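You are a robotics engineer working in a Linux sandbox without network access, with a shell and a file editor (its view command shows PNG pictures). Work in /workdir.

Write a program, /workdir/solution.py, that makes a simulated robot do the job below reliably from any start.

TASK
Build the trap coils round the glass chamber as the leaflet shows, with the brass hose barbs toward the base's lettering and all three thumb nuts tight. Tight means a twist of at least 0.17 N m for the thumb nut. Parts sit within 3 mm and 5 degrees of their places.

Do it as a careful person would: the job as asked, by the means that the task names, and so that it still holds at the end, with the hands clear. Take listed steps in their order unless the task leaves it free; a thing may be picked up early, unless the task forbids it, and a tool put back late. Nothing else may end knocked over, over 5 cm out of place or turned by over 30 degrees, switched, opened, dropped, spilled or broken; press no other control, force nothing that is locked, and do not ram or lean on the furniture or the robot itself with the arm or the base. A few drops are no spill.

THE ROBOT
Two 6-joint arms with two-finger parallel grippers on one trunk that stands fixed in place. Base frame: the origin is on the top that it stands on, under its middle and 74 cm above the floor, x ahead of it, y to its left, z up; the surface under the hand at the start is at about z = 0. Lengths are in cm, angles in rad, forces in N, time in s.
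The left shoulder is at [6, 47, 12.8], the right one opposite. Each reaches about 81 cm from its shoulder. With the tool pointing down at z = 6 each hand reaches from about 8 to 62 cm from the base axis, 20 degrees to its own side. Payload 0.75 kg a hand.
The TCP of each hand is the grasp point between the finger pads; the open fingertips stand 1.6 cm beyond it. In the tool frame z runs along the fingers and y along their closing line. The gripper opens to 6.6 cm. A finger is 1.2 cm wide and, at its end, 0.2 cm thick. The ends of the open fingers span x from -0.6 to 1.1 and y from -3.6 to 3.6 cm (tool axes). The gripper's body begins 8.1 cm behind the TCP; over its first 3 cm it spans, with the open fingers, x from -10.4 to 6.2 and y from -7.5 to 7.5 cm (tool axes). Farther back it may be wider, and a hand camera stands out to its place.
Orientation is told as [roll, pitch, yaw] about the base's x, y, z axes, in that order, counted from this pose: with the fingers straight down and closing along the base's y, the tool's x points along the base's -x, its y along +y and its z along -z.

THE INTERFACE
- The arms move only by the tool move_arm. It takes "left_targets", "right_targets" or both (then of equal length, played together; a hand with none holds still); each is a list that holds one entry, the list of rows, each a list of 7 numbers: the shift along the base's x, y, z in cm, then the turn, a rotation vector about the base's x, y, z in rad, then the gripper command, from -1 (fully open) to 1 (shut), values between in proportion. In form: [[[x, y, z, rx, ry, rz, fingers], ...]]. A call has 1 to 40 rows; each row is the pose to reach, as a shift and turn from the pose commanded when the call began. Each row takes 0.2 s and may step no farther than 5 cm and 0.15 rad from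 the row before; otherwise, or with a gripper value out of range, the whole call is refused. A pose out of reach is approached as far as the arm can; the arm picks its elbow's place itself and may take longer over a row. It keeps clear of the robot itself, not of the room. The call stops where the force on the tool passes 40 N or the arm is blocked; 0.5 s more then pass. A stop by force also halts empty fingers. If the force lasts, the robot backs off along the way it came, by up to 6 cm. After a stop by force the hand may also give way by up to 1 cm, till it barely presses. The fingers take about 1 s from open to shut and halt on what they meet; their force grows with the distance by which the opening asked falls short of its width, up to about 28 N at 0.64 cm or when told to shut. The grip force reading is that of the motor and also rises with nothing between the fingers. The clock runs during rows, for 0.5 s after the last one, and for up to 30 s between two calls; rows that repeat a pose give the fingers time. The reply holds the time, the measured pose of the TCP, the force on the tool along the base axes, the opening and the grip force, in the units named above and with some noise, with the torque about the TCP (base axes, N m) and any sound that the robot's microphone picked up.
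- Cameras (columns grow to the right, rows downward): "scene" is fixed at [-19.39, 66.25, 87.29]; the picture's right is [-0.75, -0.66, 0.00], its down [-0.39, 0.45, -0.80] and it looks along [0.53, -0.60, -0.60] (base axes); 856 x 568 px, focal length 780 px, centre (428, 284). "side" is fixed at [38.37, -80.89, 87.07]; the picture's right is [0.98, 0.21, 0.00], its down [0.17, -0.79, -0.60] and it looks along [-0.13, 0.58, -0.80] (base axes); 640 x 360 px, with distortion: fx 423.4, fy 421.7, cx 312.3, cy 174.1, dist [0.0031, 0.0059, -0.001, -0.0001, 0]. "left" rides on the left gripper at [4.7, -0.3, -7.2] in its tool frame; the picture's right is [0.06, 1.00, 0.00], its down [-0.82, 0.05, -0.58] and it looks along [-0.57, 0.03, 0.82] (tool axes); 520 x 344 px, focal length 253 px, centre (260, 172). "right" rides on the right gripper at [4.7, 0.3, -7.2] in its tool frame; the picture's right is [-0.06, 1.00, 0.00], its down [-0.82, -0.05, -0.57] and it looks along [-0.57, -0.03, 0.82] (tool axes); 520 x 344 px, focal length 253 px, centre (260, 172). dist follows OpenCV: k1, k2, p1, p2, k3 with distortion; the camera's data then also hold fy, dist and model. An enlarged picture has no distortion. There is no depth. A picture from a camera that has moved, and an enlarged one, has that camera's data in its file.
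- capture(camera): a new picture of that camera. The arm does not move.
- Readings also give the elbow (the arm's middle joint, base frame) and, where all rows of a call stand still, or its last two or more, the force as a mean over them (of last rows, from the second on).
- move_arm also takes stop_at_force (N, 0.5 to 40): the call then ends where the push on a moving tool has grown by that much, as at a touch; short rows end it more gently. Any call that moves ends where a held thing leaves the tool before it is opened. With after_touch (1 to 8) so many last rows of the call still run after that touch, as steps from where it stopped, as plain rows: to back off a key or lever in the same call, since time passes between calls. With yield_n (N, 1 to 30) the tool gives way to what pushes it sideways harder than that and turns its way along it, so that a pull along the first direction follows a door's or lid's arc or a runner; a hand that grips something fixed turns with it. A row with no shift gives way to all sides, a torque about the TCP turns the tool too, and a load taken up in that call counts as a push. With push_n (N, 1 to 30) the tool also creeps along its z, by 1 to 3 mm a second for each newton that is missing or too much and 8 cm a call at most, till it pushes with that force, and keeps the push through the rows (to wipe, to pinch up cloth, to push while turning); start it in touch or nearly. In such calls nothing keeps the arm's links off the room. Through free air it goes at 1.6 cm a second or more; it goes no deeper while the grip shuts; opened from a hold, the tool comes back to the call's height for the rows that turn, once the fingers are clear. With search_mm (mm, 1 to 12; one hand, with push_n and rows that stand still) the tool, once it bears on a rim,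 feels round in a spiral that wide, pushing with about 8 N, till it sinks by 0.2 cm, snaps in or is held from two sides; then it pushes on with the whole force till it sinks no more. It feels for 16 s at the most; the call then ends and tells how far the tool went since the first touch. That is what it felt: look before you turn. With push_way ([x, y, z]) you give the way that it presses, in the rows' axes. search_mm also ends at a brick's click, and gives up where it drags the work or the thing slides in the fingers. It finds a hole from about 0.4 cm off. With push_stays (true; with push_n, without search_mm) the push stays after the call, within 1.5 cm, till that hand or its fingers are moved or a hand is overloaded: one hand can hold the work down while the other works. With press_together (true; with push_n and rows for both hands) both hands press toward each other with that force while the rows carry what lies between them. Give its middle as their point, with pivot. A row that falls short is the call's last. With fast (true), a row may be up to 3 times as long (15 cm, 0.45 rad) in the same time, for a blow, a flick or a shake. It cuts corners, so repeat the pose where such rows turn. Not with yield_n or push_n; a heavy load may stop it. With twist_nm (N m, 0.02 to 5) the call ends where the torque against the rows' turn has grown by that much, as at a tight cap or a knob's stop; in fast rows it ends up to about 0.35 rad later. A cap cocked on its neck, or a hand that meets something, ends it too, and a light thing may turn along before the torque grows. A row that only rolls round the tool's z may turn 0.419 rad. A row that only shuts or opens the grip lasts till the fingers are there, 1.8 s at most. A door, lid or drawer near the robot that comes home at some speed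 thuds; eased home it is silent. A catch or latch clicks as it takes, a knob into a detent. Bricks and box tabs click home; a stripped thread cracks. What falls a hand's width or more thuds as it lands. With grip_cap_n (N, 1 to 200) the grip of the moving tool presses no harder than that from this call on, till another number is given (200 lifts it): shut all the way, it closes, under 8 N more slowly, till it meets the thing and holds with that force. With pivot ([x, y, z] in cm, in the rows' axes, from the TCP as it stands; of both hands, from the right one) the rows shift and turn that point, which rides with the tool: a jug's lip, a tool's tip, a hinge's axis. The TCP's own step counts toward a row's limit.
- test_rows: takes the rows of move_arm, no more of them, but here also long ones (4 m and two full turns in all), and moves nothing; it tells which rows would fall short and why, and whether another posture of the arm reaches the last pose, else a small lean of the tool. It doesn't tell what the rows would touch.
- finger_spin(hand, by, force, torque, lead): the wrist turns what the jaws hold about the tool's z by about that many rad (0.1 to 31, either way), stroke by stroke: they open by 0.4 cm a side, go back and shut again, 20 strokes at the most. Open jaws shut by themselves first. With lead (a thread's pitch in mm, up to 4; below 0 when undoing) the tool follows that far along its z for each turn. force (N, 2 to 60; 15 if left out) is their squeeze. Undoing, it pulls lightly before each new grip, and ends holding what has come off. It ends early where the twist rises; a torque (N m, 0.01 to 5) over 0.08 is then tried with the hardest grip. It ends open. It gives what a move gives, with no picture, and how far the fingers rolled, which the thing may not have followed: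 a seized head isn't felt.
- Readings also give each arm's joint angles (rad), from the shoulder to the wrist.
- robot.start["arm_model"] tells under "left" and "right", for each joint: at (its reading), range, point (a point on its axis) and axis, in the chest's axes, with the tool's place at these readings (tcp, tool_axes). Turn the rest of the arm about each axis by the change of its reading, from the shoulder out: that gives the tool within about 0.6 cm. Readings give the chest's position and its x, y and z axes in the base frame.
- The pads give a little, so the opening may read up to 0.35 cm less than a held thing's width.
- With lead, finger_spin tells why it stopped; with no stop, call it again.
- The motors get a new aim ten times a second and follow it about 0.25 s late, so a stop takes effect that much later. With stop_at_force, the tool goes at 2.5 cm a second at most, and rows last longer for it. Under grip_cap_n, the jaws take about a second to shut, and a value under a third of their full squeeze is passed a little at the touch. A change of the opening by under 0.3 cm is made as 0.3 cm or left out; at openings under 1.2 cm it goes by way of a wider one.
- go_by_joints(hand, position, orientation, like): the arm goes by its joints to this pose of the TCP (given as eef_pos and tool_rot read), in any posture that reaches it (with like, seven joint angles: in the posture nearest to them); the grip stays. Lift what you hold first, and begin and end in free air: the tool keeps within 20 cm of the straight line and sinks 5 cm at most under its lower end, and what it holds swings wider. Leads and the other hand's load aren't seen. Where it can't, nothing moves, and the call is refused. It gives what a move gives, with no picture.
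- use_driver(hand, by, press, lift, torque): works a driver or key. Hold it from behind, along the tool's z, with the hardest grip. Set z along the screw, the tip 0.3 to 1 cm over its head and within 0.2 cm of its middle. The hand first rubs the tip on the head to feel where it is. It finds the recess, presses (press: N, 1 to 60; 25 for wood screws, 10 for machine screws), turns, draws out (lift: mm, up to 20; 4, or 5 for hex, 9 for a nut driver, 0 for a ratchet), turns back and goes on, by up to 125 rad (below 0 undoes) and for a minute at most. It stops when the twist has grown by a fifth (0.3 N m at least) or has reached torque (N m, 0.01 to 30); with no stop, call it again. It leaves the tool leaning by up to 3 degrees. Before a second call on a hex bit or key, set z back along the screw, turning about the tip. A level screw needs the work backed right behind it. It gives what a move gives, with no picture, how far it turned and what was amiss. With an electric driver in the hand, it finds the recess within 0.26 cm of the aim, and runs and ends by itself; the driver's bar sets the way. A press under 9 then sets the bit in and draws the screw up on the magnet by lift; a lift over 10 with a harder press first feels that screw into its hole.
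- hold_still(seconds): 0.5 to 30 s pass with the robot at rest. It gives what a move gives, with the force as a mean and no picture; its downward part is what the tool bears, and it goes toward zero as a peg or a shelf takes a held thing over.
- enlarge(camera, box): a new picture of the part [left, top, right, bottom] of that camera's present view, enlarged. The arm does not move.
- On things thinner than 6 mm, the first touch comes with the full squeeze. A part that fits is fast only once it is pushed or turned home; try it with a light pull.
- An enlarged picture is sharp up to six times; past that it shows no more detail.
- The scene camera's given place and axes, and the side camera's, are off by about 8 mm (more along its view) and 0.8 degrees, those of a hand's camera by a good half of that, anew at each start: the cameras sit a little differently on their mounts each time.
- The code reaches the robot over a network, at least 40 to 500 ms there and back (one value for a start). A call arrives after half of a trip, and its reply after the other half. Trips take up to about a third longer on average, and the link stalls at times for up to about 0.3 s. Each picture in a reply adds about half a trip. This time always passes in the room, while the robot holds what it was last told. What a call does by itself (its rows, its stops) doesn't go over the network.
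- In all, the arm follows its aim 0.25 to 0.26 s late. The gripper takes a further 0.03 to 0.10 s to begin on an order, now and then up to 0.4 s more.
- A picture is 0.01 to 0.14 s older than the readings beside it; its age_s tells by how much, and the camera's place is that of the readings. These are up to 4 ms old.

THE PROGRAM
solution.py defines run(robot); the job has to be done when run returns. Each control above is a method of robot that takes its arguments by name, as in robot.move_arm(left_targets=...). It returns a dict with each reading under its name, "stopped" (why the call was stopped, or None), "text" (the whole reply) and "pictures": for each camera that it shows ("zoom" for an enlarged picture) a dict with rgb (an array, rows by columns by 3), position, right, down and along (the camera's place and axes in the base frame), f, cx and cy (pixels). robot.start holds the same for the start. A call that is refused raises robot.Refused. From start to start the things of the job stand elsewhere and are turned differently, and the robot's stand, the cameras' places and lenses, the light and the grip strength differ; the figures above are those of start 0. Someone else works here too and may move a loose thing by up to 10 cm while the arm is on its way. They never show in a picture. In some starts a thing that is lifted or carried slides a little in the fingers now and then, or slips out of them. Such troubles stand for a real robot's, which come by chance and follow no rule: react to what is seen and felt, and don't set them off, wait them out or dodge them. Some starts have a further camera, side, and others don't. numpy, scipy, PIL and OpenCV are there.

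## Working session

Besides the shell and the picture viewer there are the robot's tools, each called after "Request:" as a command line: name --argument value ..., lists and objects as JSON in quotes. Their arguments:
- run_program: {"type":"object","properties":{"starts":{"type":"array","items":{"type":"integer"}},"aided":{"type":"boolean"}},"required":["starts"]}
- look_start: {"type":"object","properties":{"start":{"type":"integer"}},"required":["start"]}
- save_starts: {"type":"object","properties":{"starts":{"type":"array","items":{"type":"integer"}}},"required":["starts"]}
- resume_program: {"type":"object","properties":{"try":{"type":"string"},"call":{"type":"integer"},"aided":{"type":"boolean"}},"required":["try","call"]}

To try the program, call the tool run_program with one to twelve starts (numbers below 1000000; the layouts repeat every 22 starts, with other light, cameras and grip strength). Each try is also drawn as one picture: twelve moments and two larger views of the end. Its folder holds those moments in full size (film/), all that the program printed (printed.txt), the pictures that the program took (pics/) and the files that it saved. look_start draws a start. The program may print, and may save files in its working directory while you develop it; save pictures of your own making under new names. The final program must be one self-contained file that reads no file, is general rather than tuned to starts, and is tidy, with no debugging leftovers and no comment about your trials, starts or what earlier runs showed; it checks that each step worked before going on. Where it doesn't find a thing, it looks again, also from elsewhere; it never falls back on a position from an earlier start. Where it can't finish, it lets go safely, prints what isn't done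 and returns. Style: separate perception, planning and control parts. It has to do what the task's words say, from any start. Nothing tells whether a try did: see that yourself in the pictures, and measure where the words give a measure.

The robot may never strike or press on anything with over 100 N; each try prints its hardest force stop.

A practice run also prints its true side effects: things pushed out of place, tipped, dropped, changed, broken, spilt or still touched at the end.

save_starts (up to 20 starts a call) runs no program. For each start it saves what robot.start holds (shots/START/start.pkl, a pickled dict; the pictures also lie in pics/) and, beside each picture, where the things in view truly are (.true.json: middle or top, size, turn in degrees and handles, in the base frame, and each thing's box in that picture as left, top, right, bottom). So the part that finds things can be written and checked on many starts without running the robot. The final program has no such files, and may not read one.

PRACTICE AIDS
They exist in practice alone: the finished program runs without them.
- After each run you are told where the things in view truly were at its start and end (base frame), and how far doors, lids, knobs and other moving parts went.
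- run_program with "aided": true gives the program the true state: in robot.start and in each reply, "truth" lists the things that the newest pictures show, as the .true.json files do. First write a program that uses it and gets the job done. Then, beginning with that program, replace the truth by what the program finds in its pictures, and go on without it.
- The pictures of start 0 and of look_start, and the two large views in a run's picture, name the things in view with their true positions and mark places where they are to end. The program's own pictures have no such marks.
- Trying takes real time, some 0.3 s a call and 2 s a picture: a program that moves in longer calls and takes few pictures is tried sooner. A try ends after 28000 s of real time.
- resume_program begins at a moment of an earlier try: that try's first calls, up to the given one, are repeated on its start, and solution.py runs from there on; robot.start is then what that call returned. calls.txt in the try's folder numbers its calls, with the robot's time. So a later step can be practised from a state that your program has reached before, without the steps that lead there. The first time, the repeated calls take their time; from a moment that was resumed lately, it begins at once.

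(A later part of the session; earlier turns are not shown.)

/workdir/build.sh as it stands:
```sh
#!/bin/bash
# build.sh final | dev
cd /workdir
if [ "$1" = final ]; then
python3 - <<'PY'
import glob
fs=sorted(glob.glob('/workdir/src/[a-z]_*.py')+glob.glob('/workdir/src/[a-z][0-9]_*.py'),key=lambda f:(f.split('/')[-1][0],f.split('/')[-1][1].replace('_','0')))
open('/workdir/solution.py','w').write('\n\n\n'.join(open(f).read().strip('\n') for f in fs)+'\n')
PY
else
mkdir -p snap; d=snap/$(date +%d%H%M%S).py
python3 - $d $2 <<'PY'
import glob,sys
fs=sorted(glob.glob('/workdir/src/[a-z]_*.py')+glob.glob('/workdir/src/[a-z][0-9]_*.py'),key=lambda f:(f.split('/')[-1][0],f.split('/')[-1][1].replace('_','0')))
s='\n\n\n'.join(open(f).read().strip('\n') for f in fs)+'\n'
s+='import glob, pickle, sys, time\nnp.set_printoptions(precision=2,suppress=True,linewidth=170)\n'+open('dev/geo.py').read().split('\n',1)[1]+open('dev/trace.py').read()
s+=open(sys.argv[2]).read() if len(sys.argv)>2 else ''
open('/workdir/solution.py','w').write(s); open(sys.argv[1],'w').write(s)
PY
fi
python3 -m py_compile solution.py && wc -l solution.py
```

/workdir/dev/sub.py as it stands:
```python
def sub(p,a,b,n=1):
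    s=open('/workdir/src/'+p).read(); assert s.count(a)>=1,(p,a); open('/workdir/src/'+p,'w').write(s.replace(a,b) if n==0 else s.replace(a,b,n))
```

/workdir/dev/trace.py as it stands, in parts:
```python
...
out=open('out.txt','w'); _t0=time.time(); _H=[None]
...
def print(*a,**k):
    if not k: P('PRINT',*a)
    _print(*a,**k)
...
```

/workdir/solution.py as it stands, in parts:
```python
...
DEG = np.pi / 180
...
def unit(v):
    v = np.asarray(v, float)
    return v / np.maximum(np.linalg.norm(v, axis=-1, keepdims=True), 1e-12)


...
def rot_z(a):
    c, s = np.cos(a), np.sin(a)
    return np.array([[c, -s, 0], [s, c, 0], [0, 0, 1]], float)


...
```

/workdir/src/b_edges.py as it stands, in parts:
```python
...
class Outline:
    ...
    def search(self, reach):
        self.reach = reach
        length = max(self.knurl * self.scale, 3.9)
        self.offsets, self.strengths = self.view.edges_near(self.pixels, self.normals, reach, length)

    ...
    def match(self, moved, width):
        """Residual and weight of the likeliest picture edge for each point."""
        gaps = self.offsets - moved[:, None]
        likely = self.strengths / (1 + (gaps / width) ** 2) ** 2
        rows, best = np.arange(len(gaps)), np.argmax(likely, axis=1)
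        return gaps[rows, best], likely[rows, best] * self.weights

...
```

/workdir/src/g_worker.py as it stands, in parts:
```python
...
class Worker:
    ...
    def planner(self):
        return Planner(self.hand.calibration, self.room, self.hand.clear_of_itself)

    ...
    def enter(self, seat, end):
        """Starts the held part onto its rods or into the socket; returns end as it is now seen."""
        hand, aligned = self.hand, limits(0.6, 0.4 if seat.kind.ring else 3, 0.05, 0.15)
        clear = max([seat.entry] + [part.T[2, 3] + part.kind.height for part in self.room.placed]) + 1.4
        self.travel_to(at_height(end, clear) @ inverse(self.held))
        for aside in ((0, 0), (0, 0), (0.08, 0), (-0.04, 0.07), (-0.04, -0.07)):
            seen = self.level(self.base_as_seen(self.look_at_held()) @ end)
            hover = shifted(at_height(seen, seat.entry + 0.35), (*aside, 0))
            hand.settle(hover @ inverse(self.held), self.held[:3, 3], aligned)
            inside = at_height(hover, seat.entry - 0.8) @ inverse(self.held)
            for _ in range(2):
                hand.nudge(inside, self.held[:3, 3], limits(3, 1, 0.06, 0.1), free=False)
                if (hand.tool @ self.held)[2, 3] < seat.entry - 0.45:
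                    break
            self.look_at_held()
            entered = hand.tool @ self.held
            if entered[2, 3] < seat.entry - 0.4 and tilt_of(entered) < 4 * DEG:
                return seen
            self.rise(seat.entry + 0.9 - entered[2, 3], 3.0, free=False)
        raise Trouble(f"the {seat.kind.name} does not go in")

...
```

Request:
run_program --starts '[2204,2212,2205,2203,2202,2209,2211,2213,2216,2218,2219,2207]'

```text
start 2204: the program ran to its end; ended at 1556 s after 831 calls; force stops 0; side effects: none; picture: runs/035_start2204/film.png
truly, at the start (base frame, cm): cooling plate middle [29.3, -2.2, 0.5], turned -90.0 degrees; magnet coil middle [43.7, -3.6, 0.9], turned -22.0 degrees; cooling plate middle [23.2, -32.5, 0.5], turned -110.0 degrees; magnet coil middle [43.9, -39.2, 0.9], turned 4.0 degrees; glass trap chamber middle [30.2, -47.2, 3.5], turned 172.0 degrees; spacer middle [13.7, -4.7, 1.8], turned 151.0 degrees; spacer middle [29.6, 8.1, 1.8], turned -135.0 degrees; spacer middle [20.5, 3.1, 1.8], turned 123.0 degrees; thumb nut middle [20.4, -18.0, 0.7], turned 13.0 degrees; thumb nut middle [19.8, -48.0, 0.7], turned -65.0 degrees; thumb nut middle [37.0, -29.9, 0.7], turned -164.0 degrees; heater sleeve middle [35.8, 47.8, 2.9], turned -90.0 degrees; narrow shield tube middle [45.8, 50.3, 4.5], turned -90.0 degrees; wide shield lid middle [28.8, 57.3, 0.8], turned -90.0 degrees; vapour cell middle [27.3, 22.8, 2.5], turned -90.0 degrees; copper solenoid middle [36.8, 21.8, 3.8], turned -90.0 degrees
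truly, at the end (base frame, cm): cooling plate middle [34.8, -18.7, 1.5], turned -90.0 degrees; magnet coil middle [34.3, -17.9, 2.9], turned 30.0 degrees; cooling plate middle [34.8, -18.7, 9.7], turned -90.0 degrees; magnet coil middle [34.3, -17.9, 8.3], turned 30.0 degrees; glass trap chamber middle [34.8, -18.7, 4.5], turned 159.0 degrees; spacer middle [32.2, -14.3, 5.6], turned 155.0 degrees; spacer middle [32.1, -23.2, 5.6], turned -152.0 degrees; spacer middle [40.0, -18.7, 5.6], turned 94.0 degrees; thumb nut middle [40.0, -18.7, 10.8], turned -67.0 degrees; thumb nut middle [32.2, -23.2, 10.8], turned -39.0 degrees; thumb nut middle [32.2, -14.2, 10.8], turned -151.0 degrees; heater sleeve middle [35.8, 47.8, 2.9], turned -90.0 degrees; narrow shield tube middle [45.8, 50.3, 4.5], turned -90.0 degrees; wide shield lid middle [28.8, 57.3, 0.8], turned -90.0 degrees; swab tube middle [31.3, -66.0, 4.9], turned -90.0 degrees; lens brush middle [23.8, -66.0, 5.2], turned -90.0 degrees
lower cooling plate: the cooling plate is not where it was seen
thumb nut 1: twist 0.31 N m
thumb nut 2: twist 0.33 N m
thumb nut 3: twist 0.30 N m
The stack is built and its three nuts are tight.

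start 2212: the program ran to its end; ended at 1379 s after 799 calls; force stops 0; side effects: none; picture: runs/035_start2212/film.png
truly, at the start (base frame, cm): cooling plate middle [29.3, -2.3, 0.5], turned -90.0 degrees; magnet coil middle [43.1, -1.6, 0.9], turned -87.0 degrees; cooling plate middle [17.7, -22.6, 0.5], turned -156.0 degrees; magnet coil middle [45.2, -44.8, 0.9], turned 175.0 degrees; glass trap chamber middle [48.3, -18.1, 3.5], turned -135.0 degrees; spacer middle [9.7, -4.2, 1.8], turned -165.0 degrees; spacer middle [18.2, 10.6, 1.8], turned 12.0 degrees; spacer middle [38.0, 16.0, 1.8], turned 139.0 degrees; thumb nut middle [24.7, -38.9, 0.7], turned -105.0 degrees; thumb nut middle [20.7, -45.2, 0.7], turned -14.0 degrees; thumb nut middle [57.8, -43.3, 0.7], turned 20.0 degrees; heater sleeve middle [35.8, 47.8, 2.9], turned -90.0 degrees; narrow shield tube middle [45.8, 50.3, 4.5], turned -90.0 degrees; wide shield lid middle [28.8, 57.2, 0.8], turned -90.0 degrees; vapour cell middle [27.3, 22.8, 2.5], turned -90.0 degrees; copper solenoid middle [36.8, 21.8, 3.8], turned -90.0 degrees
truly, at the end (base frame, cm): cooling plate middle [34.8, -18.8, 1.5], turned -90.0 degrees; magnet coil middle [35.8, -18.7, 2.9], turned -90.0 degrees; cooling plate middle [34.9, -18.7, 9.7], turned -90.0 degrees; magnet coil middle [34.3, -19.6, 8.3], turned 150.0 degrees; glass trap chamber middle [34.8, -18.7, 4.5], turned 45.0 degrees; spacer middle [32.2, -14.3, 5.6], turned -135.0 degrees; spacer middle [40.0, -18.7, 5.6], turned -24.0 degrees; spacer middle [32.2, -23.2, 5.6], turned 136.0 degrees; thumb nut middle [40.0, -18.7, 10.8], turned -152.0 degrees; thumb nut middle [32.2, -14.2, 10.8], turned 24.0 degrees; thumb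 nut middle [32.2, -23.3, 10.8], turned 151.0 degrees; heater sleeve middle [35.8, 47.8, 2.9], turned -90.0 degrees; narrow shield tube middle [45.8, 50.3, 4.5], turned -90.0 degrees; wide shield lid middle [28.8, 57.2, 0.8], turned -90.0 degrees; swab tube middle [31.3, -66.0, 4.9], turned -90.0 degrees; lens brush middle [23.8, -66.0, 5.2], turned -90.0 degrees
thumb nut 1: twist 0.30 N m
thumb nut 2: twist 0.31 N m
thumb nut 3: twist 0.29 N m
The stack is built and its three nuts are tight.

start 2205: the program ran to its end; ended at 1461 s after 834 calls; force stops 0; side effects: none; picture: runs/035_start2205/film.png
truly, at the start (base frame, cm): cooling plate middle [19.5, -2.6, 0.5], turned -134.0 degrees; magnet coil middle [39.7, -3.4, 0.9], turned 69.0 degrees; cooling plate middle [23.3, -42.6, 0.5], turned 178.0 degrees; magnet coil middle [39.4, -39.8, 0.9], turned -91.0 degrees; glass trap chamber middle [25.1, -29.9, 3.5], turned 11.0 degrees; spacer middle [24.4, -13.9, 1.8], turned -83.0 degrees; spacer middle [30.1, 3.5, 1.8], turned 10.0 degrees; spacer middle [10.8, 8.5, 1.8], turned 71.0 degrees; thumb nut middle [14.2, -26.8, 0.7], turned -156.0 degrees; thumb nut middle [48.1, -16.9, 0.7], turned -92.0 degrees; thumb nut middle [50.0, -45.0, 0.7], turned -3.0 degrees; heater sleeve middle [35.8, 47.8, 2.9], turned -90.0 degrees; narrow shield tube middle [45.8, 50.3, 4.5], turned -90.0 degrees; wide shield lid middle [28.8, 57.2, 0.8], turned -90.0 degrees; swab tube middle [31.3, -66.0, 4.9], turned -90.0 degrees; vapour cell middle [27.3, 22.8, 2.5], turned -90.0 degrees
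truly, at the end (base frame, cm): cooling plate middle [34.8, -18.7, 1.5], turned -90.0 degrees; magnet coil middle [34.4, -19.6, 8.3], turned 150.0 degrees; cooling plate middle [34.8, -18.7, 9.7], turned -90.0 degrees; magnet coil middle [35.8, -18.7, 2.9], turned -90.0 degrees; glass trap chamber middle [34.8, -18.8, 4.5], turned 26.0 degrees; spacer middle [40.0, -18.7, 5.6], turned -158.0 degrees; spacer middle [32.2, -23.3, 5.6], turned -5.0 degrees; spacer middle [32.2, -14.3, 5.6], turned 22.0 degrees; thumb nut middle [40.0, -18.7, 10.8], turned 173.0 degrees; thumb nut middle [32.2, -23.3, 10.8], turned 146.0 degrees; thumb nut middle [32.2, -14.2, 10.8], turned 172.0 degrees; heater sleeve middle [35.8, 47.8, 2.9], turned -90.0 degrees; narrow shield tube middle [45.8, 50.3, 4.5], turned -90.0 degrees; wide shield lid middle [28.8, 57.2, 0.8], turned -90.0 degrees; swab tube middle [31.3, -66.0, 4.9], turned -90.0 degrees; lens brush middle [23.8, -66.0, 5.2], turned -90.0 degrees
lower coil: stopped in row 8 (right hand): the held thing left the tool; the commanded pose is now the measured one
thumb nut 1: twist 0.30 N m
thumb nut 2: twist 0.34 N m
thumb nut 3: twist 0.32 N m
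The stack is built and its three nuts are tight.

start 2203: the program ran to its end; ended at 1590 s after 931 calls; force stops 0; side effects: none; picture: runs/035_start2203/film.png
truly, at the start (base frame, cm): cooling plate middle [12.9, -13.3, 0.5], turned -53.0 degrees; magnet coil middle [42.3, -4.6, 0.9], turned -104.0 degrees; cooling plate middle [24.6, -37.3, 0.5], turned -80.0 degrees; magnet coil middle [45.0, -35.1, 0.9], turned -94.0 degrees; glass trap chamber middle [49.0, -51.0, 3.5], turned 60.0 degrees; spacer middle [29.2, 3.4, 1.8], turned 13.0 degrees; spacer middle [52.2, 6.1, 1.8], turned -154.0 degrees; spacer middle [37.2, 16.8, 1.8], turned -121.0 degrees; thumb nut middle [45.1, -26.3, 0.7], turned -87.0 degrees; thumb nut middle [34.8, -48.3, 0.7], turned 163.0 degrees; thumb nut middle [22.6, -48.5, 0.7], turned -170.0 degrees; heater sleeve middle [35.8, 47.8, 2.9], turned -90.0 degrees; narrow shield tube middle [45.8, 50.3, 4.5], turned -90.0 degrees; wide shield lid middle [28.8, 57.3, 0.8], turned -90.0 degrees; swab tube middle [31.3, -66.0, 4.9], turned -90.0 degrees; lens brush middle [23.8, -66.0, 5.2], turned -90.0 degrees
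truly, at the end (base frame, cm): cooling plate middle [34.8, -18.7, 1.5], turned -90.0 degrees; magnet coil middle [35.7, -18.7, 2.9], turned -90.0 degrees; cooling plate middle [34.8, -18.7, 9.7], turned -90.0 degrees; magnet coil middle [35.8, -18.8, 8.3], turned -90.0 degrees; glass trap chamber middle [34.8, -18.7, 4.5], turned -30.0 degrees; spacer middle [40.0, -18.8, 5.6], turned -3.0 degrees; spacer middle [32.2, -23.3, 5.6], turned -19.0 degrees; spacer middle [32.2, -14.2, 5.6], turned -81.0 degrees; thumb nut middle [32.2, -14.2, 10.8], turned 88.0 degrees; thumb nut middle [40.0, -18.7, 10.8], turned 127.0 degrees; thumb nut middle [32.2, -23.2, 10.8], turned -176.0 degrees; heater sleeve middle [35.8, 47.8, 2.9], turned -90.0 degrees; narrow shield tube middle [45.8, 50.3, 4.5], turned -90.0 degrees; swab tube middle [31.3, -66.0, 4.9], turned -90.0 degrees; lens brush middle [23.8, -66.0, 5.2], turned -90.0 degrees; dropper bottle middle [38.3, -66.0, 4.5], turned -90.0 degrees
thumb nut 1: twist 0.35 N m
thumb nut 2: twist 0.29 N m
thumb nut 3: twist 0.35 N m
The stack is built and its three nuts are tight.

start 2202: the program ran to its end; ended at 1443 s after 949 calls; force stops 0; side effects: none; picture: runs/035_start2202/film.png
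truly, at the start (base frame, cm): cooling plate middle [25.0, -1.8, 0.5], turned -81.0 degrees; magnet coil middle [43.2, -0.8, 0.9], turned 84.0 degrees; cooling plate middle [13.4, -27.2, 0.5], turned 83.0 degrees; magnet coil middle [43.4, -44.5, 0.9], turned 130.0 degrees; glass trap chamber middle [31.3, -41.3, 3.5], turned -11.0 degrees; spacer middle [40.3, 8.3, 1.8], turned 62.0 degrees; spacer middle [50.0, -13.0, 1.8], turned 148.0 degrees; spacer middle [49.3, 10.6, 1.8], turned 107.0 degrees; thumb nut middle [33.9, -30.0, 0.7], turned 124.0 degrees; thumb nut middle [47.3, -24.7, 0.7], turned 133.0 degrees; thumb nut middle [24.5, -44.0, 0.7], turned -158.0 degrees; heater sleeve middle [35.8, 47.8, 2.9], turned -90.0 degrees; narrow shield tube middle [45.8, 50.3, 4.5], turned -90.0 degrees; wide shield lid middle [28.8, 57.2, 0.8], turned -90.0 degrees; vapour cell middle [27.3, 22.8, 2.5], turned -90.0 degrees; copper solenoid middle [36.8, 21.8, 3.8], turned -90.0 degrees
truly, at the end (base frame, cm): cooling plate middle [34.8, -18.7, 1.5], turned -90.0 degrees; magnet coil middle [34.3, -17.8, 8.3], turned 30.0 degrees; cooling plate middle [34.8, -18.7, 9.7], turned -90.0 degrees; magnet coil middle [34.3, -19.6, 2.9], turned 150.0 degrees; glass trap chamber middle [34.8, -18.7, 4.5], turned 32.0 degrees; spacer middle [40.0, -18.7, 5.6], turned 63.0 degrees; spacer middle [32.2, -14.2, 5.6], turned 20.0 degrees; spacer middle [32.2, -23.2, 5.6], turned 124.0 degrees; thumb nut middle [32.2, -14.2, 10.8], turned -149.0 degrees; thumb nut middle [32.2, -23.3, 10.8], turned -68.0 degrees; thumb nut middle [40.0, -18.8, 10.8], turned -130.0 degrees; narrow shield tube middle [45.8, 50.3, 4.5], turned -90.0 degrees; swab tube middle [31.3, -66.0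, 4.9], turned -90.0 degrees; wide shield lid middle [28.8, 57.2, 0.8], turned -90.0 degrees; lens brush middle [23.8, -66.0, 5.2], turned -90.0 degrees; dropper bottle middle [38.3, -66.0, 4.5], turned -90.0 degrees
thumb nut 1: twist 0.29 N m
thumb nut 2: twist 0.29 N m
thumb nut 3: twist 0.32 N m
The stack is built and its three nuts are tight.

start 2209: the program ran to its end; ended at 1481 s after 963 calls; force stops 0; side effects: none; picture: runs/035_start2209/film.png
truly, at the start (base frame, cm): cooling plate middle [17.8, 4.7, 0.5], turned 84.0 degrees; magnet coil middle [43.9, 2.8, 0.9], turned -75.0 degrees; cooling plate middle [17.9, -31.8, 0.5], turned 59.0 degrees; magnet coil middle [38.5, -54.6, 0.9], turned -160.0 degrees; glass trap chamber middle [41.3, -32.9, 3.5], turned 70.0 degrees; spacer middle [30.9, -8.1, 1.8], turned 179.0 degrees; spacer middle [38.6, -8.6, 1.8], turned 115.0 degrees; spacer middle [21.5, -16.3, 1.8], turned -71.0 degrees; thumb nut middle [34.6, -31.3, 0.7], turned -83.0 degrees; thumb nut middle [38.0, -41.2, 0.7], turned -82.0 degrees; thumb nut middle [42.6, -41.2, 0.7], turned -94.0 degrees; heater sleeve middle [35.8, 47.8, 2.9], turned -90.0 degrees; narrow shield tube middle [45.8, 50.3, 4.5], turned -90.0 degrees; wide shield lid middle [28.8, 57.3, 0.8], turned -90.0 degrees; vapour cell middle [27.3, 22.8, 2.5], turned -90.0 degrees; copper solenoid middle [36.8, 21.8, 3.8], turned -90.0 degrees
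truly, at the end (base frame, cm): cooling plate middle [34.8, -18.7, 1.5], turned -90.0 degrees; magnet coil middle [35.8, -18.8, 2.9], turned -90.0 degrees; cooling plate middle [34.8, -18.8, 9.7], turned -90.0 degrees; magnet coil middle [34.3, -19.6, 8.3], turned 150.0 degrees; glass trap chamber middle [34.8, -18.8, 4.5], turned 71.0 degrees; spacer middle [40.0, -18.7, 5.6], turned 157.0 degrees; spacer middle [32.2, -23.3, 5.6], turned 113.0 degrees; spacer middle [32.2, -14.3, 5.6], turned -84.0 degrees; thumb nut middle [32.2, -23.2, 10.8], turned 6.0 degrees; thumb nut middle [40.0, -18.7, 10.8], turned -56.0 degrees; thumb nut middle [32.2, -14.2, 10.8], turned -96.0 degrees; heater sleeve middle [35.8, 47.8, 2.9], turned -90.0 degrees; narrow shield tube middle [45.8, 50.3, 4.5], turned -90.0 degrees; wide shield lid middle [28.8, 57.3, 0.8], turned -90.0 degrees; swab tube middle [31.3, -66.0, 4.9], turned -90.0 degrees; lens brush middle [23.8, -66.0, 5.2], turned -90.0 degrees
lower coil: the coil is not where it was seen
thumb nut 1: twist 0.26 N m
thumb nut 2: twist 0.27 N m
thumb nut 3: twist 0.28 N m
The stack is built and its three nuts are tight.

start 2211: the program ran to its end; ended at 1498 s after 881 calls; force stops 0; side effects: none; picture: runs/035_start2211/film.png
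truly, at the start (base frame, cm): cooling plate middle [25.0, 1.9, 0.5], turned -45.0 degrees; magnet coil middle [15.7, -14.8, 0.9], turned -156.0 degrees; cooling plate middle [16.9, -32.4, 0.5], turned -52.0 degrees; magnet coil middle [39.4, -55.0, 0.9], turned 146.0 degrees; glass trap chamber middle [46.3, -8.7, 3.5], turned 64.0 degrees; spacer middle [36.5, -4.6, 1.8], turned 129.0 degrees; spacer middle [39.5, -10.0, 1.8], turned 137.0 degrees; spacer middle [48.1, -18.5, 1.8], turned -97.0 degrees; thumb nut middle [46.7, -29.6, 0.7], turned 110.0 degrees; thumb nut middle [47.7, -35.0, 0.7], turned -65.0 degrees; thumb nut middle [39.3, -35.9, 0.7], turned 49.0 degrees; narrow shield tube middle [45.8, 50.3, 4.5], turned -90.0 degrees; heater sleeve middle [35.8, 47.8, 2.9], turned -90.0 degrees; leaflet middle [62.2, 35.3, 13.3], turned -90.0 degrees; copper solenoid middle [36.8, 21.8, 3.8], turned -90.0 degrees; swab tube middle [31.3, -66.0, 4.9], turned -90.0 degrees
truly, at the end (base frame, cm): cooling plate middle [34.8, -18.7, 1.5], turned -90.0 degrees; magnet coil middle [34.4, -19.6, 2.9], turned 150.0 degrees; cooling plate middle [34.8, -18.8, 9.7], turned -90.0 degrees; magnet coil middle [34.3, -17.9, 8.3], turned 30.0 degrees; glass trap chamber middle [34.8, -18.8, 4.5], turned -116.0 degrees; spacer middle [32.2, -14.3, 5.6], turned 113.0 degrees; spacer middle [40.0, -18.7, 5.6], turned 138.0 degrees; spacer middle [32.2, -23.3, 5.6], turned 159.0 degrees; thumb nut middle [32.2, -14.2, 10.8], turned -23.0 degrees; thumb nut middle [32.2, -23.3, 10.8], turned 179.0 degrees; thumb nut middle [40.0, -18.7, 10.8], turned 6.0 degrees; narrow shield tube middle [45.8, 50.3, 4.5], turned -90.0 degrees; heater sleeve middle [35.8, 47.8,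 2.9], turned -90.0 degrees; leaflet middle [62.2, 35.3, 13.3], turned -90.0 degrees; swab tube middle [31.3, -66.0, 4.9], turned -90.0 degrees; lens brush middle [23.8, -66.0, 5.2], turned -90.0 degrees
thumb nut 1: twist 0.23 N m
thumb nut 2: twist 0.23 N m
thumb nut 3: twist 0.23 N m
The stack is built and its three nuts are tight.

start 2213: the program ran to its end; ended at 1271 s after 806 calls; force stops 0; side effects: none; picture: runs/035_start2213/film.png
truly, at the start (base frame, cm): cooling plate middle [24.4, -5.6, 0.5], turned -128.0 degrees; magnet coil middle [44.0, 6.4, 0.9], turned -93.0 degrees; cooling plate middle [22.2, -53.5, 0.5], turned 104.0 degrees; magnet coil middle [43.7, -35.7, 0.9], turned -81.0 degrees; glass trap chamber middle [33.4, -29.7, 3.5], turned -121.0 degrees; spacer middle [35.4, 3.7, 1.8], turned -89.0 degrees; spacer middle [14.9, 6.1, 1.8], turned 81.0 degrees; spacer middle [18.3, -18.8, 1.8], turned 168.0 degrees; thumb nut middle [34.0, -35.5, 0.7], turned 152.0 degrees; thumb nut middle [22.6, -43.7, 0.7], turned -13.0 degrees; thumb nut middle [23.9, -31.9, 0.7], turned 155.0 degrees; heater sleeve middle [35.8, 47.8, 2.9], turned -90.0 degrees; narrow shield tube middle [45.8, 50.3, 4.5], turned -90.0 degrees; wide shield lid middle [28.8, 57.3, 0.8], turned -90.0 degrees; swab tube middle [31.3, -66.0, 4.9], turned -90.0 degrees; lens brush middle [23.8, -66.0, 5.2], turned -90.0 degrees
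truly, at the end (base frame, cm): cooling plate middle [34.9, -18.7, 1.5], turned -90.0 degrees; magnet coil middle [34.3, -19.6, 8.3], turned 150.0 degrees; cooling plate middle [34.9, -18.7, 9.7], turned -90.0 degrees; magnet coil middle [35.8, -18.8, 2.9], turned -90.0 degrees; glass trap chamber middle [34.8, -18.7, 4.5], turned -106.0 degrees; spacer middle [32.2, -23.3, 5.6], turned -107.0 degrees; spacer middle [40.0, -18.7, 5.6], turned 68.0 degrees; spacer middle [32.1, -14.2, 5.6], turned 155.0 degrees; thumb nut middle [40.0, -18.7, 10.8], turned 134.0 degrees; thumb nut middle [32.2, -23.2, 10.8], turned -18.0 degrees; thumb nut middle [32.2, -14.2, 10.8], turned 176.0 degrees; heater sleeve middle [35.8, 47.8, 2.9], turned -90.0 degrees; narrow shield tube middle [45.8, 50.3, 4.5], turned -90.0 degrees; wide shield lid middle [28.8, 57.3, 0.8], turned -90.0 degrees; swab tube middle [31.3, -66.0, 4.9], turned -90.0 degrees; lens brush middle [23.8, -66.0, 5.2], turned -90.0 degrees
thumb nut 1: twist 0.30 N m
thumb nut 2: twist 0.27 N m
thumb nut 3: twist 0.33 N m
The stack is built and its three nuts are tight.

start 2216: the program ran to its end; ended at 1433 s after 815 calls; force stops 0; side effects: none; picture: runs/035_start2216/film.png
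truly, at the start (base frame, cm): cooling plate middle [18.8, -4.7, 0.5], turned -12.0 degrees; magnet coil middle [40.9, -4.5, 0.9], turned 11.0 degrees; cooling plate middle [31.6, -46.4, 0.5], turned -124.0 degrees; magnet coil middle [18.2, -22.6, 0.9], turned 85.0 degrees; glass trap chamber middle [39.2, -31.7, 3.5], turned 31.0 degrees; spacer middle [58.6, 10.1, 1.8], turned 50.0 degrees; spacer middle [30.4, 10.9, 1.8], turned 149.0 degrees; spacer middle [28.2, 4.9, 1.8], turned -141.0 degrees; thumb nut middle [44.3, -31.0, 0.7], turned 169.0 degrees; thumb nut middle [31.3, -31.4, 0.7], turned 101.0 degrees; thumb nut middle [10.3, -31.8, 0.7], turned 45.0 degrees; heater sleeve middle [35.8, 47.8, 2.9], turned -90.0 degrees; narrow shield tube middle [45.8, 50.3, 4.5], turned -90.0 degrees; wide shield lid middle [28.8, 57.2, 0.8], turned -90.0 degrees; vapour cell middle [27.3, 22.8, 2.5], turned -90.0 degrees; copper solenoid middle [36.8, 21.8, 3.8], turned -90.0 degrees
truly, at the end (base frame, cm): cooling plate middle [34.8, -18.7, 1.5], turned -90.0 degrees; magnet coil middle [34.3, -17.9, 2.9], turned 30.0 degrees; cooling plate middle [34.8, -18.8, 9.7], turned -90.0 degrees; magnet coil middle [34.3, -17.9, 8.3], turned 30.0 degrees; glass trap chamber middle [34.8, -18.7, 4.5], turned 46.0 degrees; spacer middle [32.1, -23.3, 5.6], turned -65.0 degrees; spacer middle [32.2, -14.2, 5.6], turned 133.0 degrees; spacer middle [40.0, -18.7, 5.6], turned -157.0 degrees; thumb nut middle [32.2, -14.2, 10.8], turned -24.0 degrees; thumb nut middle [40.0, -18.8, 10.8], turned -157.0 degrees; thumb nut middle [32.2, -23.3, 10.8], turned 30.0 degrees; heater sleeve middle [35.8, 47.8, 2.9], turned -90.0 degrees; narrow shield tube middle [45.8, 50.3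, 4.5], turned -90.0 degrees; swab tube middle [31.3, -66.0, 4.9], turned -90.0 degrees; wide shield lid middle [28.8, 57.2, 0.8], turned -90.0 degrees; lens brush middle [23.8, -66.0, 5.2], turned -90.0 degrees
thumb nut 1: twist 0.26 N m
thumb nut 2: twist 0.23 N m
thumb nut 3: twist 0.25 N m
The stack is built and its three nuts are tight.

start 2218: the program ran to its end; ended at 1296 s after 856 calls; force stops 0; side effects: none; picture: runs/035_start2218/film.png
truly, at the start (base frame, cm): cooling plate middle [20.6, -6.3, 0.5], turned 170.0 degrees; magnet coil middle [45.0, 2.4, 0.9], turned -81.0 degrees; cooling plate middle [13.8, -25.7, 0.5], turned 101.0 degrees; magnet coil middle [43.1, -35.8, 0.9], turned 145.0 degrees; glass trap chamber middle [44.0, -46.2, 3.5], turned -95.0 degrees; spacer middle [30.3, 5.8, 1.8], turned -142.0 degrees; spacer middle [34.9, 8.5, 1.8], turned -12.0 degrees; spacer middle [47.0, -13.9, 1.8], turned 144.0 degrees; thumb nut middle [19.2, -37.7, 0.7], turned -4.0 degrees; thumb nut middle [51.9, -52.2, 0.7], turned 132.0 degrees; thumb nut middle [31.1, -37.0, 0.7], turned -168.0 degrees; narrow shield tube middle [45.8, 50.3, 4.5], turned -90.0 degrees; heater sleeve middle [35.8, 47.8, 2.9], turned -90.0 degrees; leaflet middle [62.2, 35.3, 13.3], turned -90.0 degrees; swab tube middle [31.3, -66.0, 4.9], turned -90.0 degrees; dropper bottle middle [38.3, -66.0, 4.5], turned -90.0 degrees
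truly, at the end (base frame, cm): cooling plate middle [34.8, -18.7, 1.5], turned -90.0 degrees; magnet coil middle [34.3, -17.9, 8.3], turned 30.0 degrees; cooling plate middle [34.8, -18.8, 9.7], turned -90.0 degrees; magnet coil middle [34.3, -19.6, 2.9], turned 150.0 degrees; glass trap chamber middle [34.8, -18.8, 4.5], turned -35.0 degrees; spacer middle [40.0, -18.7, 5.6], turned -157.0 degrees; spacer middle [32.2, -23.3, 5.6], turned -24.0 degrees; spacer middle [32.1, -14.2, 5.6], turned 10.0 degrees; thumb nut middle [32.2, -14.2, 10.8], turned -2.0 degrees; thumb nut middle [32.2, -23.3, 10.8], turned 51.0 degrees; thumb nut middle [40.0, -18.8, 10.8], turned -145.0 degrees; narrow shield tube middle [45.8, 50.3, 4.5], turned -90.0 degrees; heater sleeve middle [35.8, 47.8, 2.9], turned -90.0 degrees; leaflet middle [62.2, 35.3, 13.3], turned -90.0 degrees; swab tube middle [31.3, -66.0, 4.9], turned -90.0 degrees; lens brush middle [23.8, -66.0, 5.2], turned -90.0 degrees
thumb nut 2: stopped in row 6 (right hand): the held thing left the tool; the commanded pose is now the measured one
thumb nut 1: twist 0.33 N m
thumb nut 2: twist 0.31 N m
thumb nut 3: twist 0.31 N m
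The stack is built and its three nuts are tight.

start 2219: the program ran to its end; ended at 1305 s after 678 calls; force stops 0; side effects: none; picture: runs/035_start2219/film.png
truly, at the start (base frame, cm): cooling plate middle [30.1, -0.1, 0.5], turned -91.0 degrees; magnet coil middle [45.7, -3.2, 0.9], turned -88.0 degrees; cooling plate middle [11.8, -20.5, 0.5], turned -56.0 degrees; magnet coil middle [61.1, -51.1, 0.9], turned -128.0 degrees; glass trap chamber middle [21.9, -52.5, 3.5], turned 65.0 degrees; spacer middle [32.4, -10.8, 1.8], turned -66.0 degrees; spacer middle [31.1, 13.9, 1.8], turned 136.0 degrees; spacer middle [11.5, 0.2, 1.8], turned 52.0 degrees; thumb nut middle [38.1, -33.2, 0.7], turned 178.0 degrees; thumb nut middle [31.5, -41.2, 0.7], turned -174.0 degrees; thumb nut middle [46.1, -43.1, 0.7], turned 105.0 degrees; heater sleeve middle [35.8, 47.8, 2.9], turned -90.0 degrees; narrow shield tube middle [45.8, 50.3, 4.5], turned -90.0 degrees; wide shield lid middle [28.8, 57.3, 0.8], turned -90.0 degrees; vapour cell middle [27.3, 22.8, 2.5], turned -90.0 degrees; copper solenoid middle [36.8, 21.8, 3.8], turned -90.0 degrees
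truly, at the end (base frame, cm): cooling plate middle [34.8, -18.8, 9.7], turned -90.0 degrees; magnet coil middle [35.7, -18.7, 2.9], turned -90.0 degrees; cooling plate middle [34.8, -18.8, 1.5], turned -90.0 degrees; magnet coil middle [34.3, -17.9, 8.3], turned 30.0 degrees; glass trap chamber middle [34.8, -18.7, 4.5], turned -26.0 degrees; spacer middle [32.2, -14.3, 5.6], turned -67.0 degrees; spacer middle [32.3, -23.2, 5.6], turned 94.0 degrees; spacer middle [40.0, -18.7, 5.6], turned 67.0 degrees; thumb nut middle [32.2, -14.2, 10.8], turned -168.0 degrees; thumb nut middle [40.0, -18.7, 10.8], turned 180.0 degrees; thumb nut middle [32.2, -23.2, 10.8], turned -93.0 degrees; heater sleeve middle [35.8, 47.8, 2.9], turned -90.0 degrees; narrow shield tube middle [45.8, 50.3, 4.5], turned -90.0 degrees; wide shield lid middle [28.8, 57.3, 0.8], turned -90.0 degrees; swab tube middle [31.3, -66.0, 4.9], turned -90.0 degrees; lens brush middle [23.8, -66.0, 5.2], turned -90.0 degrees
thumb nut 1: twist 0.25 N m
thumb nut 2: twist 0.29 N m
thumb nut 3: twist 0.24 N m
The stack is built and its three nuts are tight.

start 2207: the program ran to its end; ended at 1528 s after 778 calls; force stops 0; side effects: none; picture: runs/035_start2207/film.png
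truly, at the start (base frame, cm): cooling plate middle [21.3, 1.7, 0.5], turned 11.0 degrees; magnet coil middle [41.8, 3.4, 0.9], turned -89.0 degrees; cooling plate middle [28.7, -46.6, 0.5], turned 93.0 degrees; magnet coil middle [48.3, -53.1, 0.9], turned -173.0 degrees; glass trap chamber middle [34.7, -7.2, 3.5], turned -124.0 degrees; spacer middle [19.2, -12.4, 1.8], turned 37.0 degrees; spacer middle [11.4, 1.5, 1.8], turned -4.0 degrees; spacer middle [43.9, -6.4, 1.8], turned 78.0 degrees; thumb nut middle [34.4, -34.6, 0.7], turned 1.0 degrees; thumb nut middle [17.3, -23.6, 0.7], turned 161.0 degrees; thumb nut middle [27.4, -8.6, 0.7], turned 177.0 degrees; heater sleeve middle [35.8, 47.8, 2.9], turned -90.0 degrees; narrow shield tube middle [45.8, 50.3, 4.5], turned -90.0 degrees; wide shield lid middle [28.8, 57.2, 0.8], turned -90.0 degrees; vapour cell middle [27.3, 22.8, 2.5], turned -90.0 degrees; copper solenoid middle [36.8, 21.8, 3.8], turned -90.0 degrees
truly, at the end (base frame, cm): cooling plate middle [34.9, -18.7, 1.5], turned -90.0 degrees; magnet coil middle [35.7, -18.8, 2.9], turned -90.0 degrees; cooling plate middle [34.9, -18.8, 9.7], turned -90.0 degrees; magnet coil middle [35.8, -18.7, 8.3], turned -91.0 degrees; glass trap chamber middle [34.8, -18.8, 4.5], turned -124.0 degrees; spacer middle [40.0, -18.8, 5.6], turned 9.0 degrees; spacer middle [32.2, -23.3, 5.6], turned -22.0 degrees; spacer middle [32.2, -14.3, 5.6], turned -61.0 degrees; thumb nut middle [40.0, -18.7, 10.8], turned 12.0 degrees; thumb nut middle [32.2, -14.2, 10.8], turned 142.0 degrees; thumb nut middle [32.2, -23.3, 10.8], turned 143.0 degrees; heater sleeve middle [35.8, 47.8, 2.9], turned -90.0 degrees; narrow shield tube middle [45.8, 50.3, 4.5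], turned -90.0 degrees; wide shield lid middle [28.8, 57.2, 0.8], turned -90.0 degrees; swab tube middle [31.3, -66.0, 4.9], turned -90.0 degrees; lens brush middle [23.8, -66.0, 5.2], turned -90.0 degrees
thumb nut 1: twist 0.30 N m
thumb nut 2: twist 0.30 N m
thumb nut 3: twist 0.24 N m
The stack is built and its three nuts are tight.
```

```bash
cd /workdir && grep -c UNSURE runs/035_*/out.txt | grep -v ':0'; python3 - <<'EOF'
import glob,re,collections,numpy as np
def nums(s): return [float(x) for x in re.findall(r'-?\d+\.?\d*',s)]
S=collections.defaultdict(list)
for f in sorted(glob.glob('/workdir/runs/03[0245]_*/out.txt')):
    if '034_start202/' in f: continue
    kind=None; run=f.split('/')[3]; L=open(f).read().split('\n'); phase='place'; pushes=0
    for i,l in enumerate(L):
        m=re.match(r'\[(\d+)\] +(\S+)(.*)',l)
        if not m: continue
        t,w,r=m[1],m[2],m[3]
        if w=='TAKE': kind=r.split()[1]; phase='place'; pushes=0
        if w in('RUN_DOWN','TIGHTEN'): phase='turn'
        if w=='BACK_OFF': phase='rec'
        missing=any('PRINT' in x for x in L[i+1:i+2])
        if w in('held','stacked','locate') and not missing and phase!='rec': S[(w,kind,phase)].append((nums(r)[0],run,t))
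        if w=='stacked' and phase=='place':
            n=nums(r); S[('-dz',kind,phase)].append((-abs(n[4]),run,t)); S[('-tilt',kind,phase)].append((-n[6],run,t))
        if w=='push': pushes+=1; S[('-pushes',kind,'')].append((-pushes,run,t))
for k in sorted(S):
    v=sorted(S[k]); print(k,len(v),[x[0] for x in v[:5]],v[0][1:])
EOF
```

```text
('-dz', 'coil', 'place') 94 [-0.06, -0.06, -0.06, -0.06, -0.05] ('030_start26', '646')
('-dz', 'cooling', 'place') 94 [-0.08, -0.06, -0.05, -0.05, -0.05] ('030_start36', '600')
('-dz', 'glass', 'place') 47 [-0.11, -0.1, -0.1, -0.1, -0.1] ('030_start33', '289')
('-dz', 'spacer', 'place') 141 [-0.31, -0.29, -0.25, -0.22, -0.21] ('034_start1315', '409')
('-dz', 'thumb', 'place') 141 [-0.62, -0.6, -0.6, -0.6, -0.6] ('032_start54', '1222')
('-pushes', 'coil', '') 95 [-1, -1, -1, -1, -1] ('030_start24', '215')
('-pushes', 'cooling', '') 96 [-2, -2, -1, -1, -1] ('032_start18', '220')
('-pushes', 'glass', '') 61 [-9, -8, -7, -6, -5] ('035_start2202', '322')
('-pushes', 'spacer', '') 166 [-3, -2, -2, -2, -2] ('035_start2202', '371')
('-pushes', 'thumb', '') 153 [-2, -2, -2, -2, -1] ('030_start39', '1104')
('-tilt', 'coil', 'place') 94 [-0.7, -0.7, -0.7, -0.6, -0.6] ('030_start34', '641')
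('-tilt', 'cooling', 'place') 94 [-0.9, -0.7, -0.6, -0.5, -0.5] ('035_start2213', '557')
('-tilt', 'glass', 'place') 47 [-0.8, -0.7, -0.6, -0.6, -0.6] ('034_start1519', '293')
('-tilt', 'spacer', 'place') 141 [-1.1, -0.8, -0.5, -0.5, -0.5] ('030_start37', '489')
('-tilt', 'thumb', 'place') 141 [-1.2, -1.1, -1.1, -1.1, -1.1] ('034_start1927', '911')
('held', 'coil', 'place') 284 [0.63, 0.65, 0.66, 0.67, 0.67] ('034_start1315', '207')
('held', 'cooling', 'place') 284 [0.74, 0.74, 0.75, 0.76, 0.77] ('030_start34', '167')
('held', 'glass', 'place') 155 [0.76, 0.77, 0.77, 0.77, 0.77] ('034_start1315', '256')
('held', 'spacer', 'place') 465 [0.69, 0.77, 0.77, 0.77, 0.79] ('032_start18', '497')
('held', 'thumb', 'place') 446 [0.74, 0.78, 0.78, 0.81, 0.81] ('034_start1723', '1236')
('locate', 'coil', 'place') 202 [0.71, 0.72, 0.73, 0.73, 0.74] ('034_start1723', '200')
('locate', 'cooling', 'place') 196 [0.67, 0.69, 0.8, 0.88, 0.88] ('030_start34', '652')
('locate', 'glass', 'place') 96 [0.68, 0.71, 0.74, 0.74, 0.74] ('032_start45', '243')
('locate', 'spacer', 'place') 336 [0.66, 0.67, 0.73, 0.85, 0.86] ('030_start24', '335')
('locate', 'thumb', 'place') 324 [0.57, 0.6, 0.6, 0.61, 0.62] ('034_start1723', '1060')
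('stacked', 'coil', 'place') 94 [0.7, 0.7, 0.71, 0.73, 0.74] ('032_start18', '576')
('stacked', 'cooling', 'place') 94 [0.8, 0.8, 0.8, 0.8, 0.81] ('030_start34', '182')
('stacked', 'glass', 'place') 47 [0.71, 0.77, 0.77, 0.78, 0.78] ('030_start34', '282')
('stacked', 'spacer', 'place') 141 [0.77, 0.77, 0.78, 0.81, 0.82] ('032_start18', '521')
('stacked', 'thumb', 'place') 141 [0.84, 0.85, 0.85, 0.86, 0.86] ('032_start40', '587')
('stacked', 'thumb', 'turn') 1273 [0.73, 0.75, 0.76, 0.77, 0.78] ('030_start34', '1330')
```

```bash
cd /workdir && python3 - <<'EOF'
import glob,re
for f in sorted(glob.glob('/workdir/runs/03[0245]_*/out.txt')):
    L=open(f).read().split('\n'); idx=[i for i,l in enumerate(L) if 'TAKE' in l]+[len(L)]
    for a,b in zip(idx,idx[1:]):
        n=sum('push miss' in l for l in L[a:b])
        if 'glass' in L[a] and n>1: print(f.split('/')[3],n,re.search(r'lean \S+',L[a])[0],re.search(r'q \[.*?\]',L[a])[0])
EOF
awk '/TAKE right glass/{p=1} /CK .* spacer 1/{p=0} p' runs/035_start2202/out.txt | cut -c1-150 | grep -v locate
```

```text
032_start54 3 lean 10 q [  35.   34.   78.   -7.   59. -141.]
032_start55 3 lean 10 q [  45.   51.   49.   -7.   73. -133.]
035_start2202 9 lean 0 q [ 14.   2. 121.  -0.  56.  -2.]
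035_start2205 3 lean 0 q [ 41.   1. 122.  -0.  56.  -3.]
[238] TAKE right glass chamber [ -3.51 -22.56] cost 0.09 lean 0 part in tool [0.2 0.  6.9] q [ 14.   2. 121.  -0.  56.  -2.] end [0.   0.   1.05] test
[257]   held 0.84 157 [ 0.55 -0.02  0.  ] [0.01 0.12 0.09] at [ -3.52 -22.68   4.26] tilt 0.1 w 1.91 d15 
[257] ENTER right
[265]   held 0.91 157 [ 0.03  0.02 -0.  ] [ 0.    0.   -0.01] at [0.1  0.09 5.22] tilt 0.2 w 1.91 d16 
[265]   sight 0.81 89 [-0.01 -0.02  0.01] [-0.01 -0.01  0.  ] tip [-0.01 -0.01  0.  ]
[278]   settle True 9 [ 0.13  0.08 -0.03] [0.02 0.04 0.01]
[279]   push miss [ 0.07 -0.01 -0.02] [-0.17 -0.16 -0.71] F [-3.2, -5.0, 4.7]
[281]   push miss [ 0.27 -0.14  0.03] [-0.12 -0.12 -0.7 ] F [-2.8, -3.7, 5.5]
[281]   held 0.77 188 [-0.2  -1.45  0.07] [ 0.12 -0.02  0.17] at [0.25 0.21 2.04] tilt 1.3 w 1.91 d17 
[283]   held 0.87 186 [ 0.19  0.11 -0.05] [-0.03  0.03  0.03] at [0.32 0.37 2.77] tilt 1.3 w 1.91 d18 
[283]   sight 0.83 76 [-0.03 -0.01  0.01] [ 0.03 -0.    0.  ] tip [0.02 0.   0.  ]
[290]   push miss [-0.16 -0.13  0.06] [-0.21 -0.26 -0.73] F [-1.9, -2.3, 6.0]
[291]   push miss [-0.82  0.85  0.1 ] [-0.37 -0.31 -0.72] F [-0.3, 0.2, 5.9]
[291]   held 0.79 185 [-0.11  0.32  0.  ] [-0.04 -0.02  0.15] at [0.43 0.28 2.04] tilt 1.1 w 1.91 d19 
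[294]   held 0.81 186 [ 0.27  0.15 -0.04] [-0.04  0.03  0.02] at [0.31 0.28 2.69] tilt 0.8 w 1.91 d20 
[294]   sight 0.87 73 [-0.02  0.02  0.01] [-0.01  0.    0.01] tip [-0.01  0.01  0.01]
[302]   settle True 6 [0.05 0.03 0.04] [-0.05 -0.    0.01]
[304]   push miss [-0.08 -0.08  0.17] [-0.16 -0.23 -0.73] F [-1.7, 0.4, 8.1]
[305]   push miss [-0.68  0.79 -0.01] [-0.28 -0.28 -0.73] F [-0.6, -0.8, 6.8]
[305]   held 0.80 183 [-0.16 -0.26 -0.04] [ 0.01 -0.02  0.15] at [0.38 0.32 2.05] tilt 1.4 w 1.91 d21 
[308]   held 0.80 187 [0.19 0.14 0.  ] [-0.03  0.03  0.02] at [0.29 0.3  2.67] tilt 1.1 w 1.91 d22 
[308]   sight 0.90 72 [-0.01  0.02  0.  ] [-0.02 -0.01  0.01] tip [-0.02 -0.01  0.01]
[312]   push miss [-0.   -0.44  0.18] [-0.11 -0.13 -0.68] F [-3.8, -4.5, 5.0]
[313]   push miss [ 0.14 -0.53 -0.05] [-0.09 -0.08 -0.65] F [-2.9, -3.0, 4.9]
[313]   held 0.82 188 [ 0.18 -1.8  -0.03] [0.12 0.02 0.23] at [0.1  0.3  2.05] tilt 1.6 w 1.91 d23 
[316]   held 0.82 181 [-0.17  0.32  0.1 ] [-0.06 -0.02  0.02] at [0.09 0.22 2.76] tilt 1.2 w 1.91 d24 
[316]   sight 0.85 70 [-0.03  0.01 -0.01] [0.02 0.01 0.03] tip [0.02 0.01 0.03]
[322]   push miss [ 0.55 -0.45 -0.12] [-0.05 -0.   -0.07] F [-0.1, 1.1, -0.9]
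[322]   held 0.82 181 [ 0.23 -0.   -0.1 ] [ 0.01  0.02 -0.01] at [0.05 0.   1.24] tilt 0.7 w 1.91 d25 
[327]   stacked 0.83 197 [0.04 0.05 0.03] z 1.03 tilt 0.5 d26
```

```bash
cd /workdir && cat > /tmp/e.py <<'EOF'
exec(open('/workdir/dev/sub.py').read())
sub('g_worker.py','''        for aside in ((0, 0), (0, 0), (0.08, 0), (-0.04, 0.07), (-0.04, -0.07)):
''','''        inward = unit(self.planner.shoulder - end[:3, 3] * [1, 1, 0])
        for aside, turn in ((0, 0), (0, 0), (0.08, 0), (0.08, 120), (0.08, -120)):
''')
sub('g_worker.py','''seat.entry + 0.35), (*aside, 0))''','''seat.entry + 0.35), aside * rot_z(turn * DEG) @ inward)''')
EOF
python3 /tmp/e.py && ./build.sh final && sed -n '/def enter/,/does not go in/p' solution.py && sed -n '/^def is_sure/,/^def fit_stacked/p' solution.py && awk 'length>120' solution.py; grep -nE "open\(|pickle|truth|/workdir|TODO" solution.py; python3 -m pyflakes solution.py 2>&1 | head -5; python3 -c "
import solution as s, numpy as np
print(0.08*s.rot_z(120*s.DEG)@np.array([1.,0,0]))"; rm -rf snap/src_036; cp -r src snap/src_036; cp solution.py snap/final_036.py; md5sum solution.py
```

```text
2227 solution.py
    def enter(self, seat, end):
        """Starts the held part onto its rods or into the socket; returns end as it is now seen."""
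        hand, aligned = self.hand, limits(0.6, 0.4 if seat.kind.ring else 3, 0.05, 0.15)
        clear = max([seat.entry] + [part.T[2, 3] + part.kind.height for part in self.room.placed]) + 1.4
        self.travel_to(at_height(end, clear) @ inverse(self.held))
        inward = unit(self.planner.shoulder - end[:3, 3] * [1, 1, 0])
        for aside, turn in ((0, 0), (0, 0), (0.08, 0), (0.08, 120), (0.08, -120)):
            seen = self.level(self.base_as_seen(self.look_at_held()) @ end)
            hover = shifted(at_height(seen, seat.entry + 0.35), aside * rot_z(turn * DEG) @ inward)
            hand.settle(hover @ inverse(self.held), self.held[:3, 3], aligned)
            inside = at_height(hover, seat.entry - 0.8) @ inverse(self.held)
            for _ in range(2):
                hand.nudge(inside, self.held[:3, 3], limits(3, 1, 0.06, 0.1), free=False)
                if (hand.tool @ self.held)[2, 3] < seat.entry - 0.45:
                    break
            self.look_at_held()
            entered = hand.tool @ self.held
            if entered[2, 3] < seat.entry - 0.4 and tilt_of(entered) < 4 * DEG:
                return seen
            self.rise(seat.entry + 0.9 - entered[2, 3], 3.0, free=False)
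        raise Trouble(f"the {seat.kind.name} does not go in")
def is_sure(kind, fit):
    """Whether a close view's fit can be trusted. A ring's rims fit at any turn, so its ears have to show too."""
    ears = np.hypot(*fit.points[:, :2].T) > RING_OUTER + 0.15
    ears_show = fit.found[ears].sum() > max(0.4 * fit.weights[ears].sum(), 0.07 * fit.count)
    return credit(kind, fit) > LEAST_SUPPORT and (ears_show or not kind.ring)


def best_of(kind, fits):
    return max(fits, key=lambda fit: (is_sure(kind, fit), fit.evidence) if kind.ring else fit.support)


def best_fit(kind, views, starts, prior, reaches):
    return best_of(kind, (fit_shape(kind.shape, views, start, prior, reach) for start in starts for reach in reaches))


def fit_held(kind, views, T, tool):
    """Fits a part in the fingers, where it may have slid down, swung or turned from the pose T."""
    prior = spread([0.06, 0.06, 0.06 if kind.ring else 0.001], 0.3)
    pads = tool @ upright(0, 0, 1.0)
    swings = [pads @ pose(exp_rot(np.array(turn) * DEG)) @ inverse(pads)
              for turn in ((0, 0, 0), (0, -3, 0), (0, 3, 0), (-2, 0, 0), (2, 0, 0))]
    starts = [swing @ T for swing in swings] + [shifted(T, -drop * UP) for drop in (0.3, 0.6, 0.9)]
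    best = best_fit(kind, views, starts, prior, (0.12, 0.35))
    if kind.ring:
        turns = [turned_like(best.T, T) @ upright(0, 0, 0, angle) for angle in np.arange(-10, 11, 2) * DEG]
        best = best_of(kind, [best, best_fit(kind, views, turns, prior, (0.15,))])
    starts = [swing @ shifted(best.T, -drop * UP) for swing in swings for drop in (0, 0.3)]
    return best_of(kind, [best, best_fit(kind, views, starts, prior, (0.15,))])


def fit_stacked(kind, views, T, lifts):
python3.13: No module named pyflakes
[-0.04        0.06928203  0.        ]
62c272800cf45ab2dfa5e19932eb4788  solution.py
```

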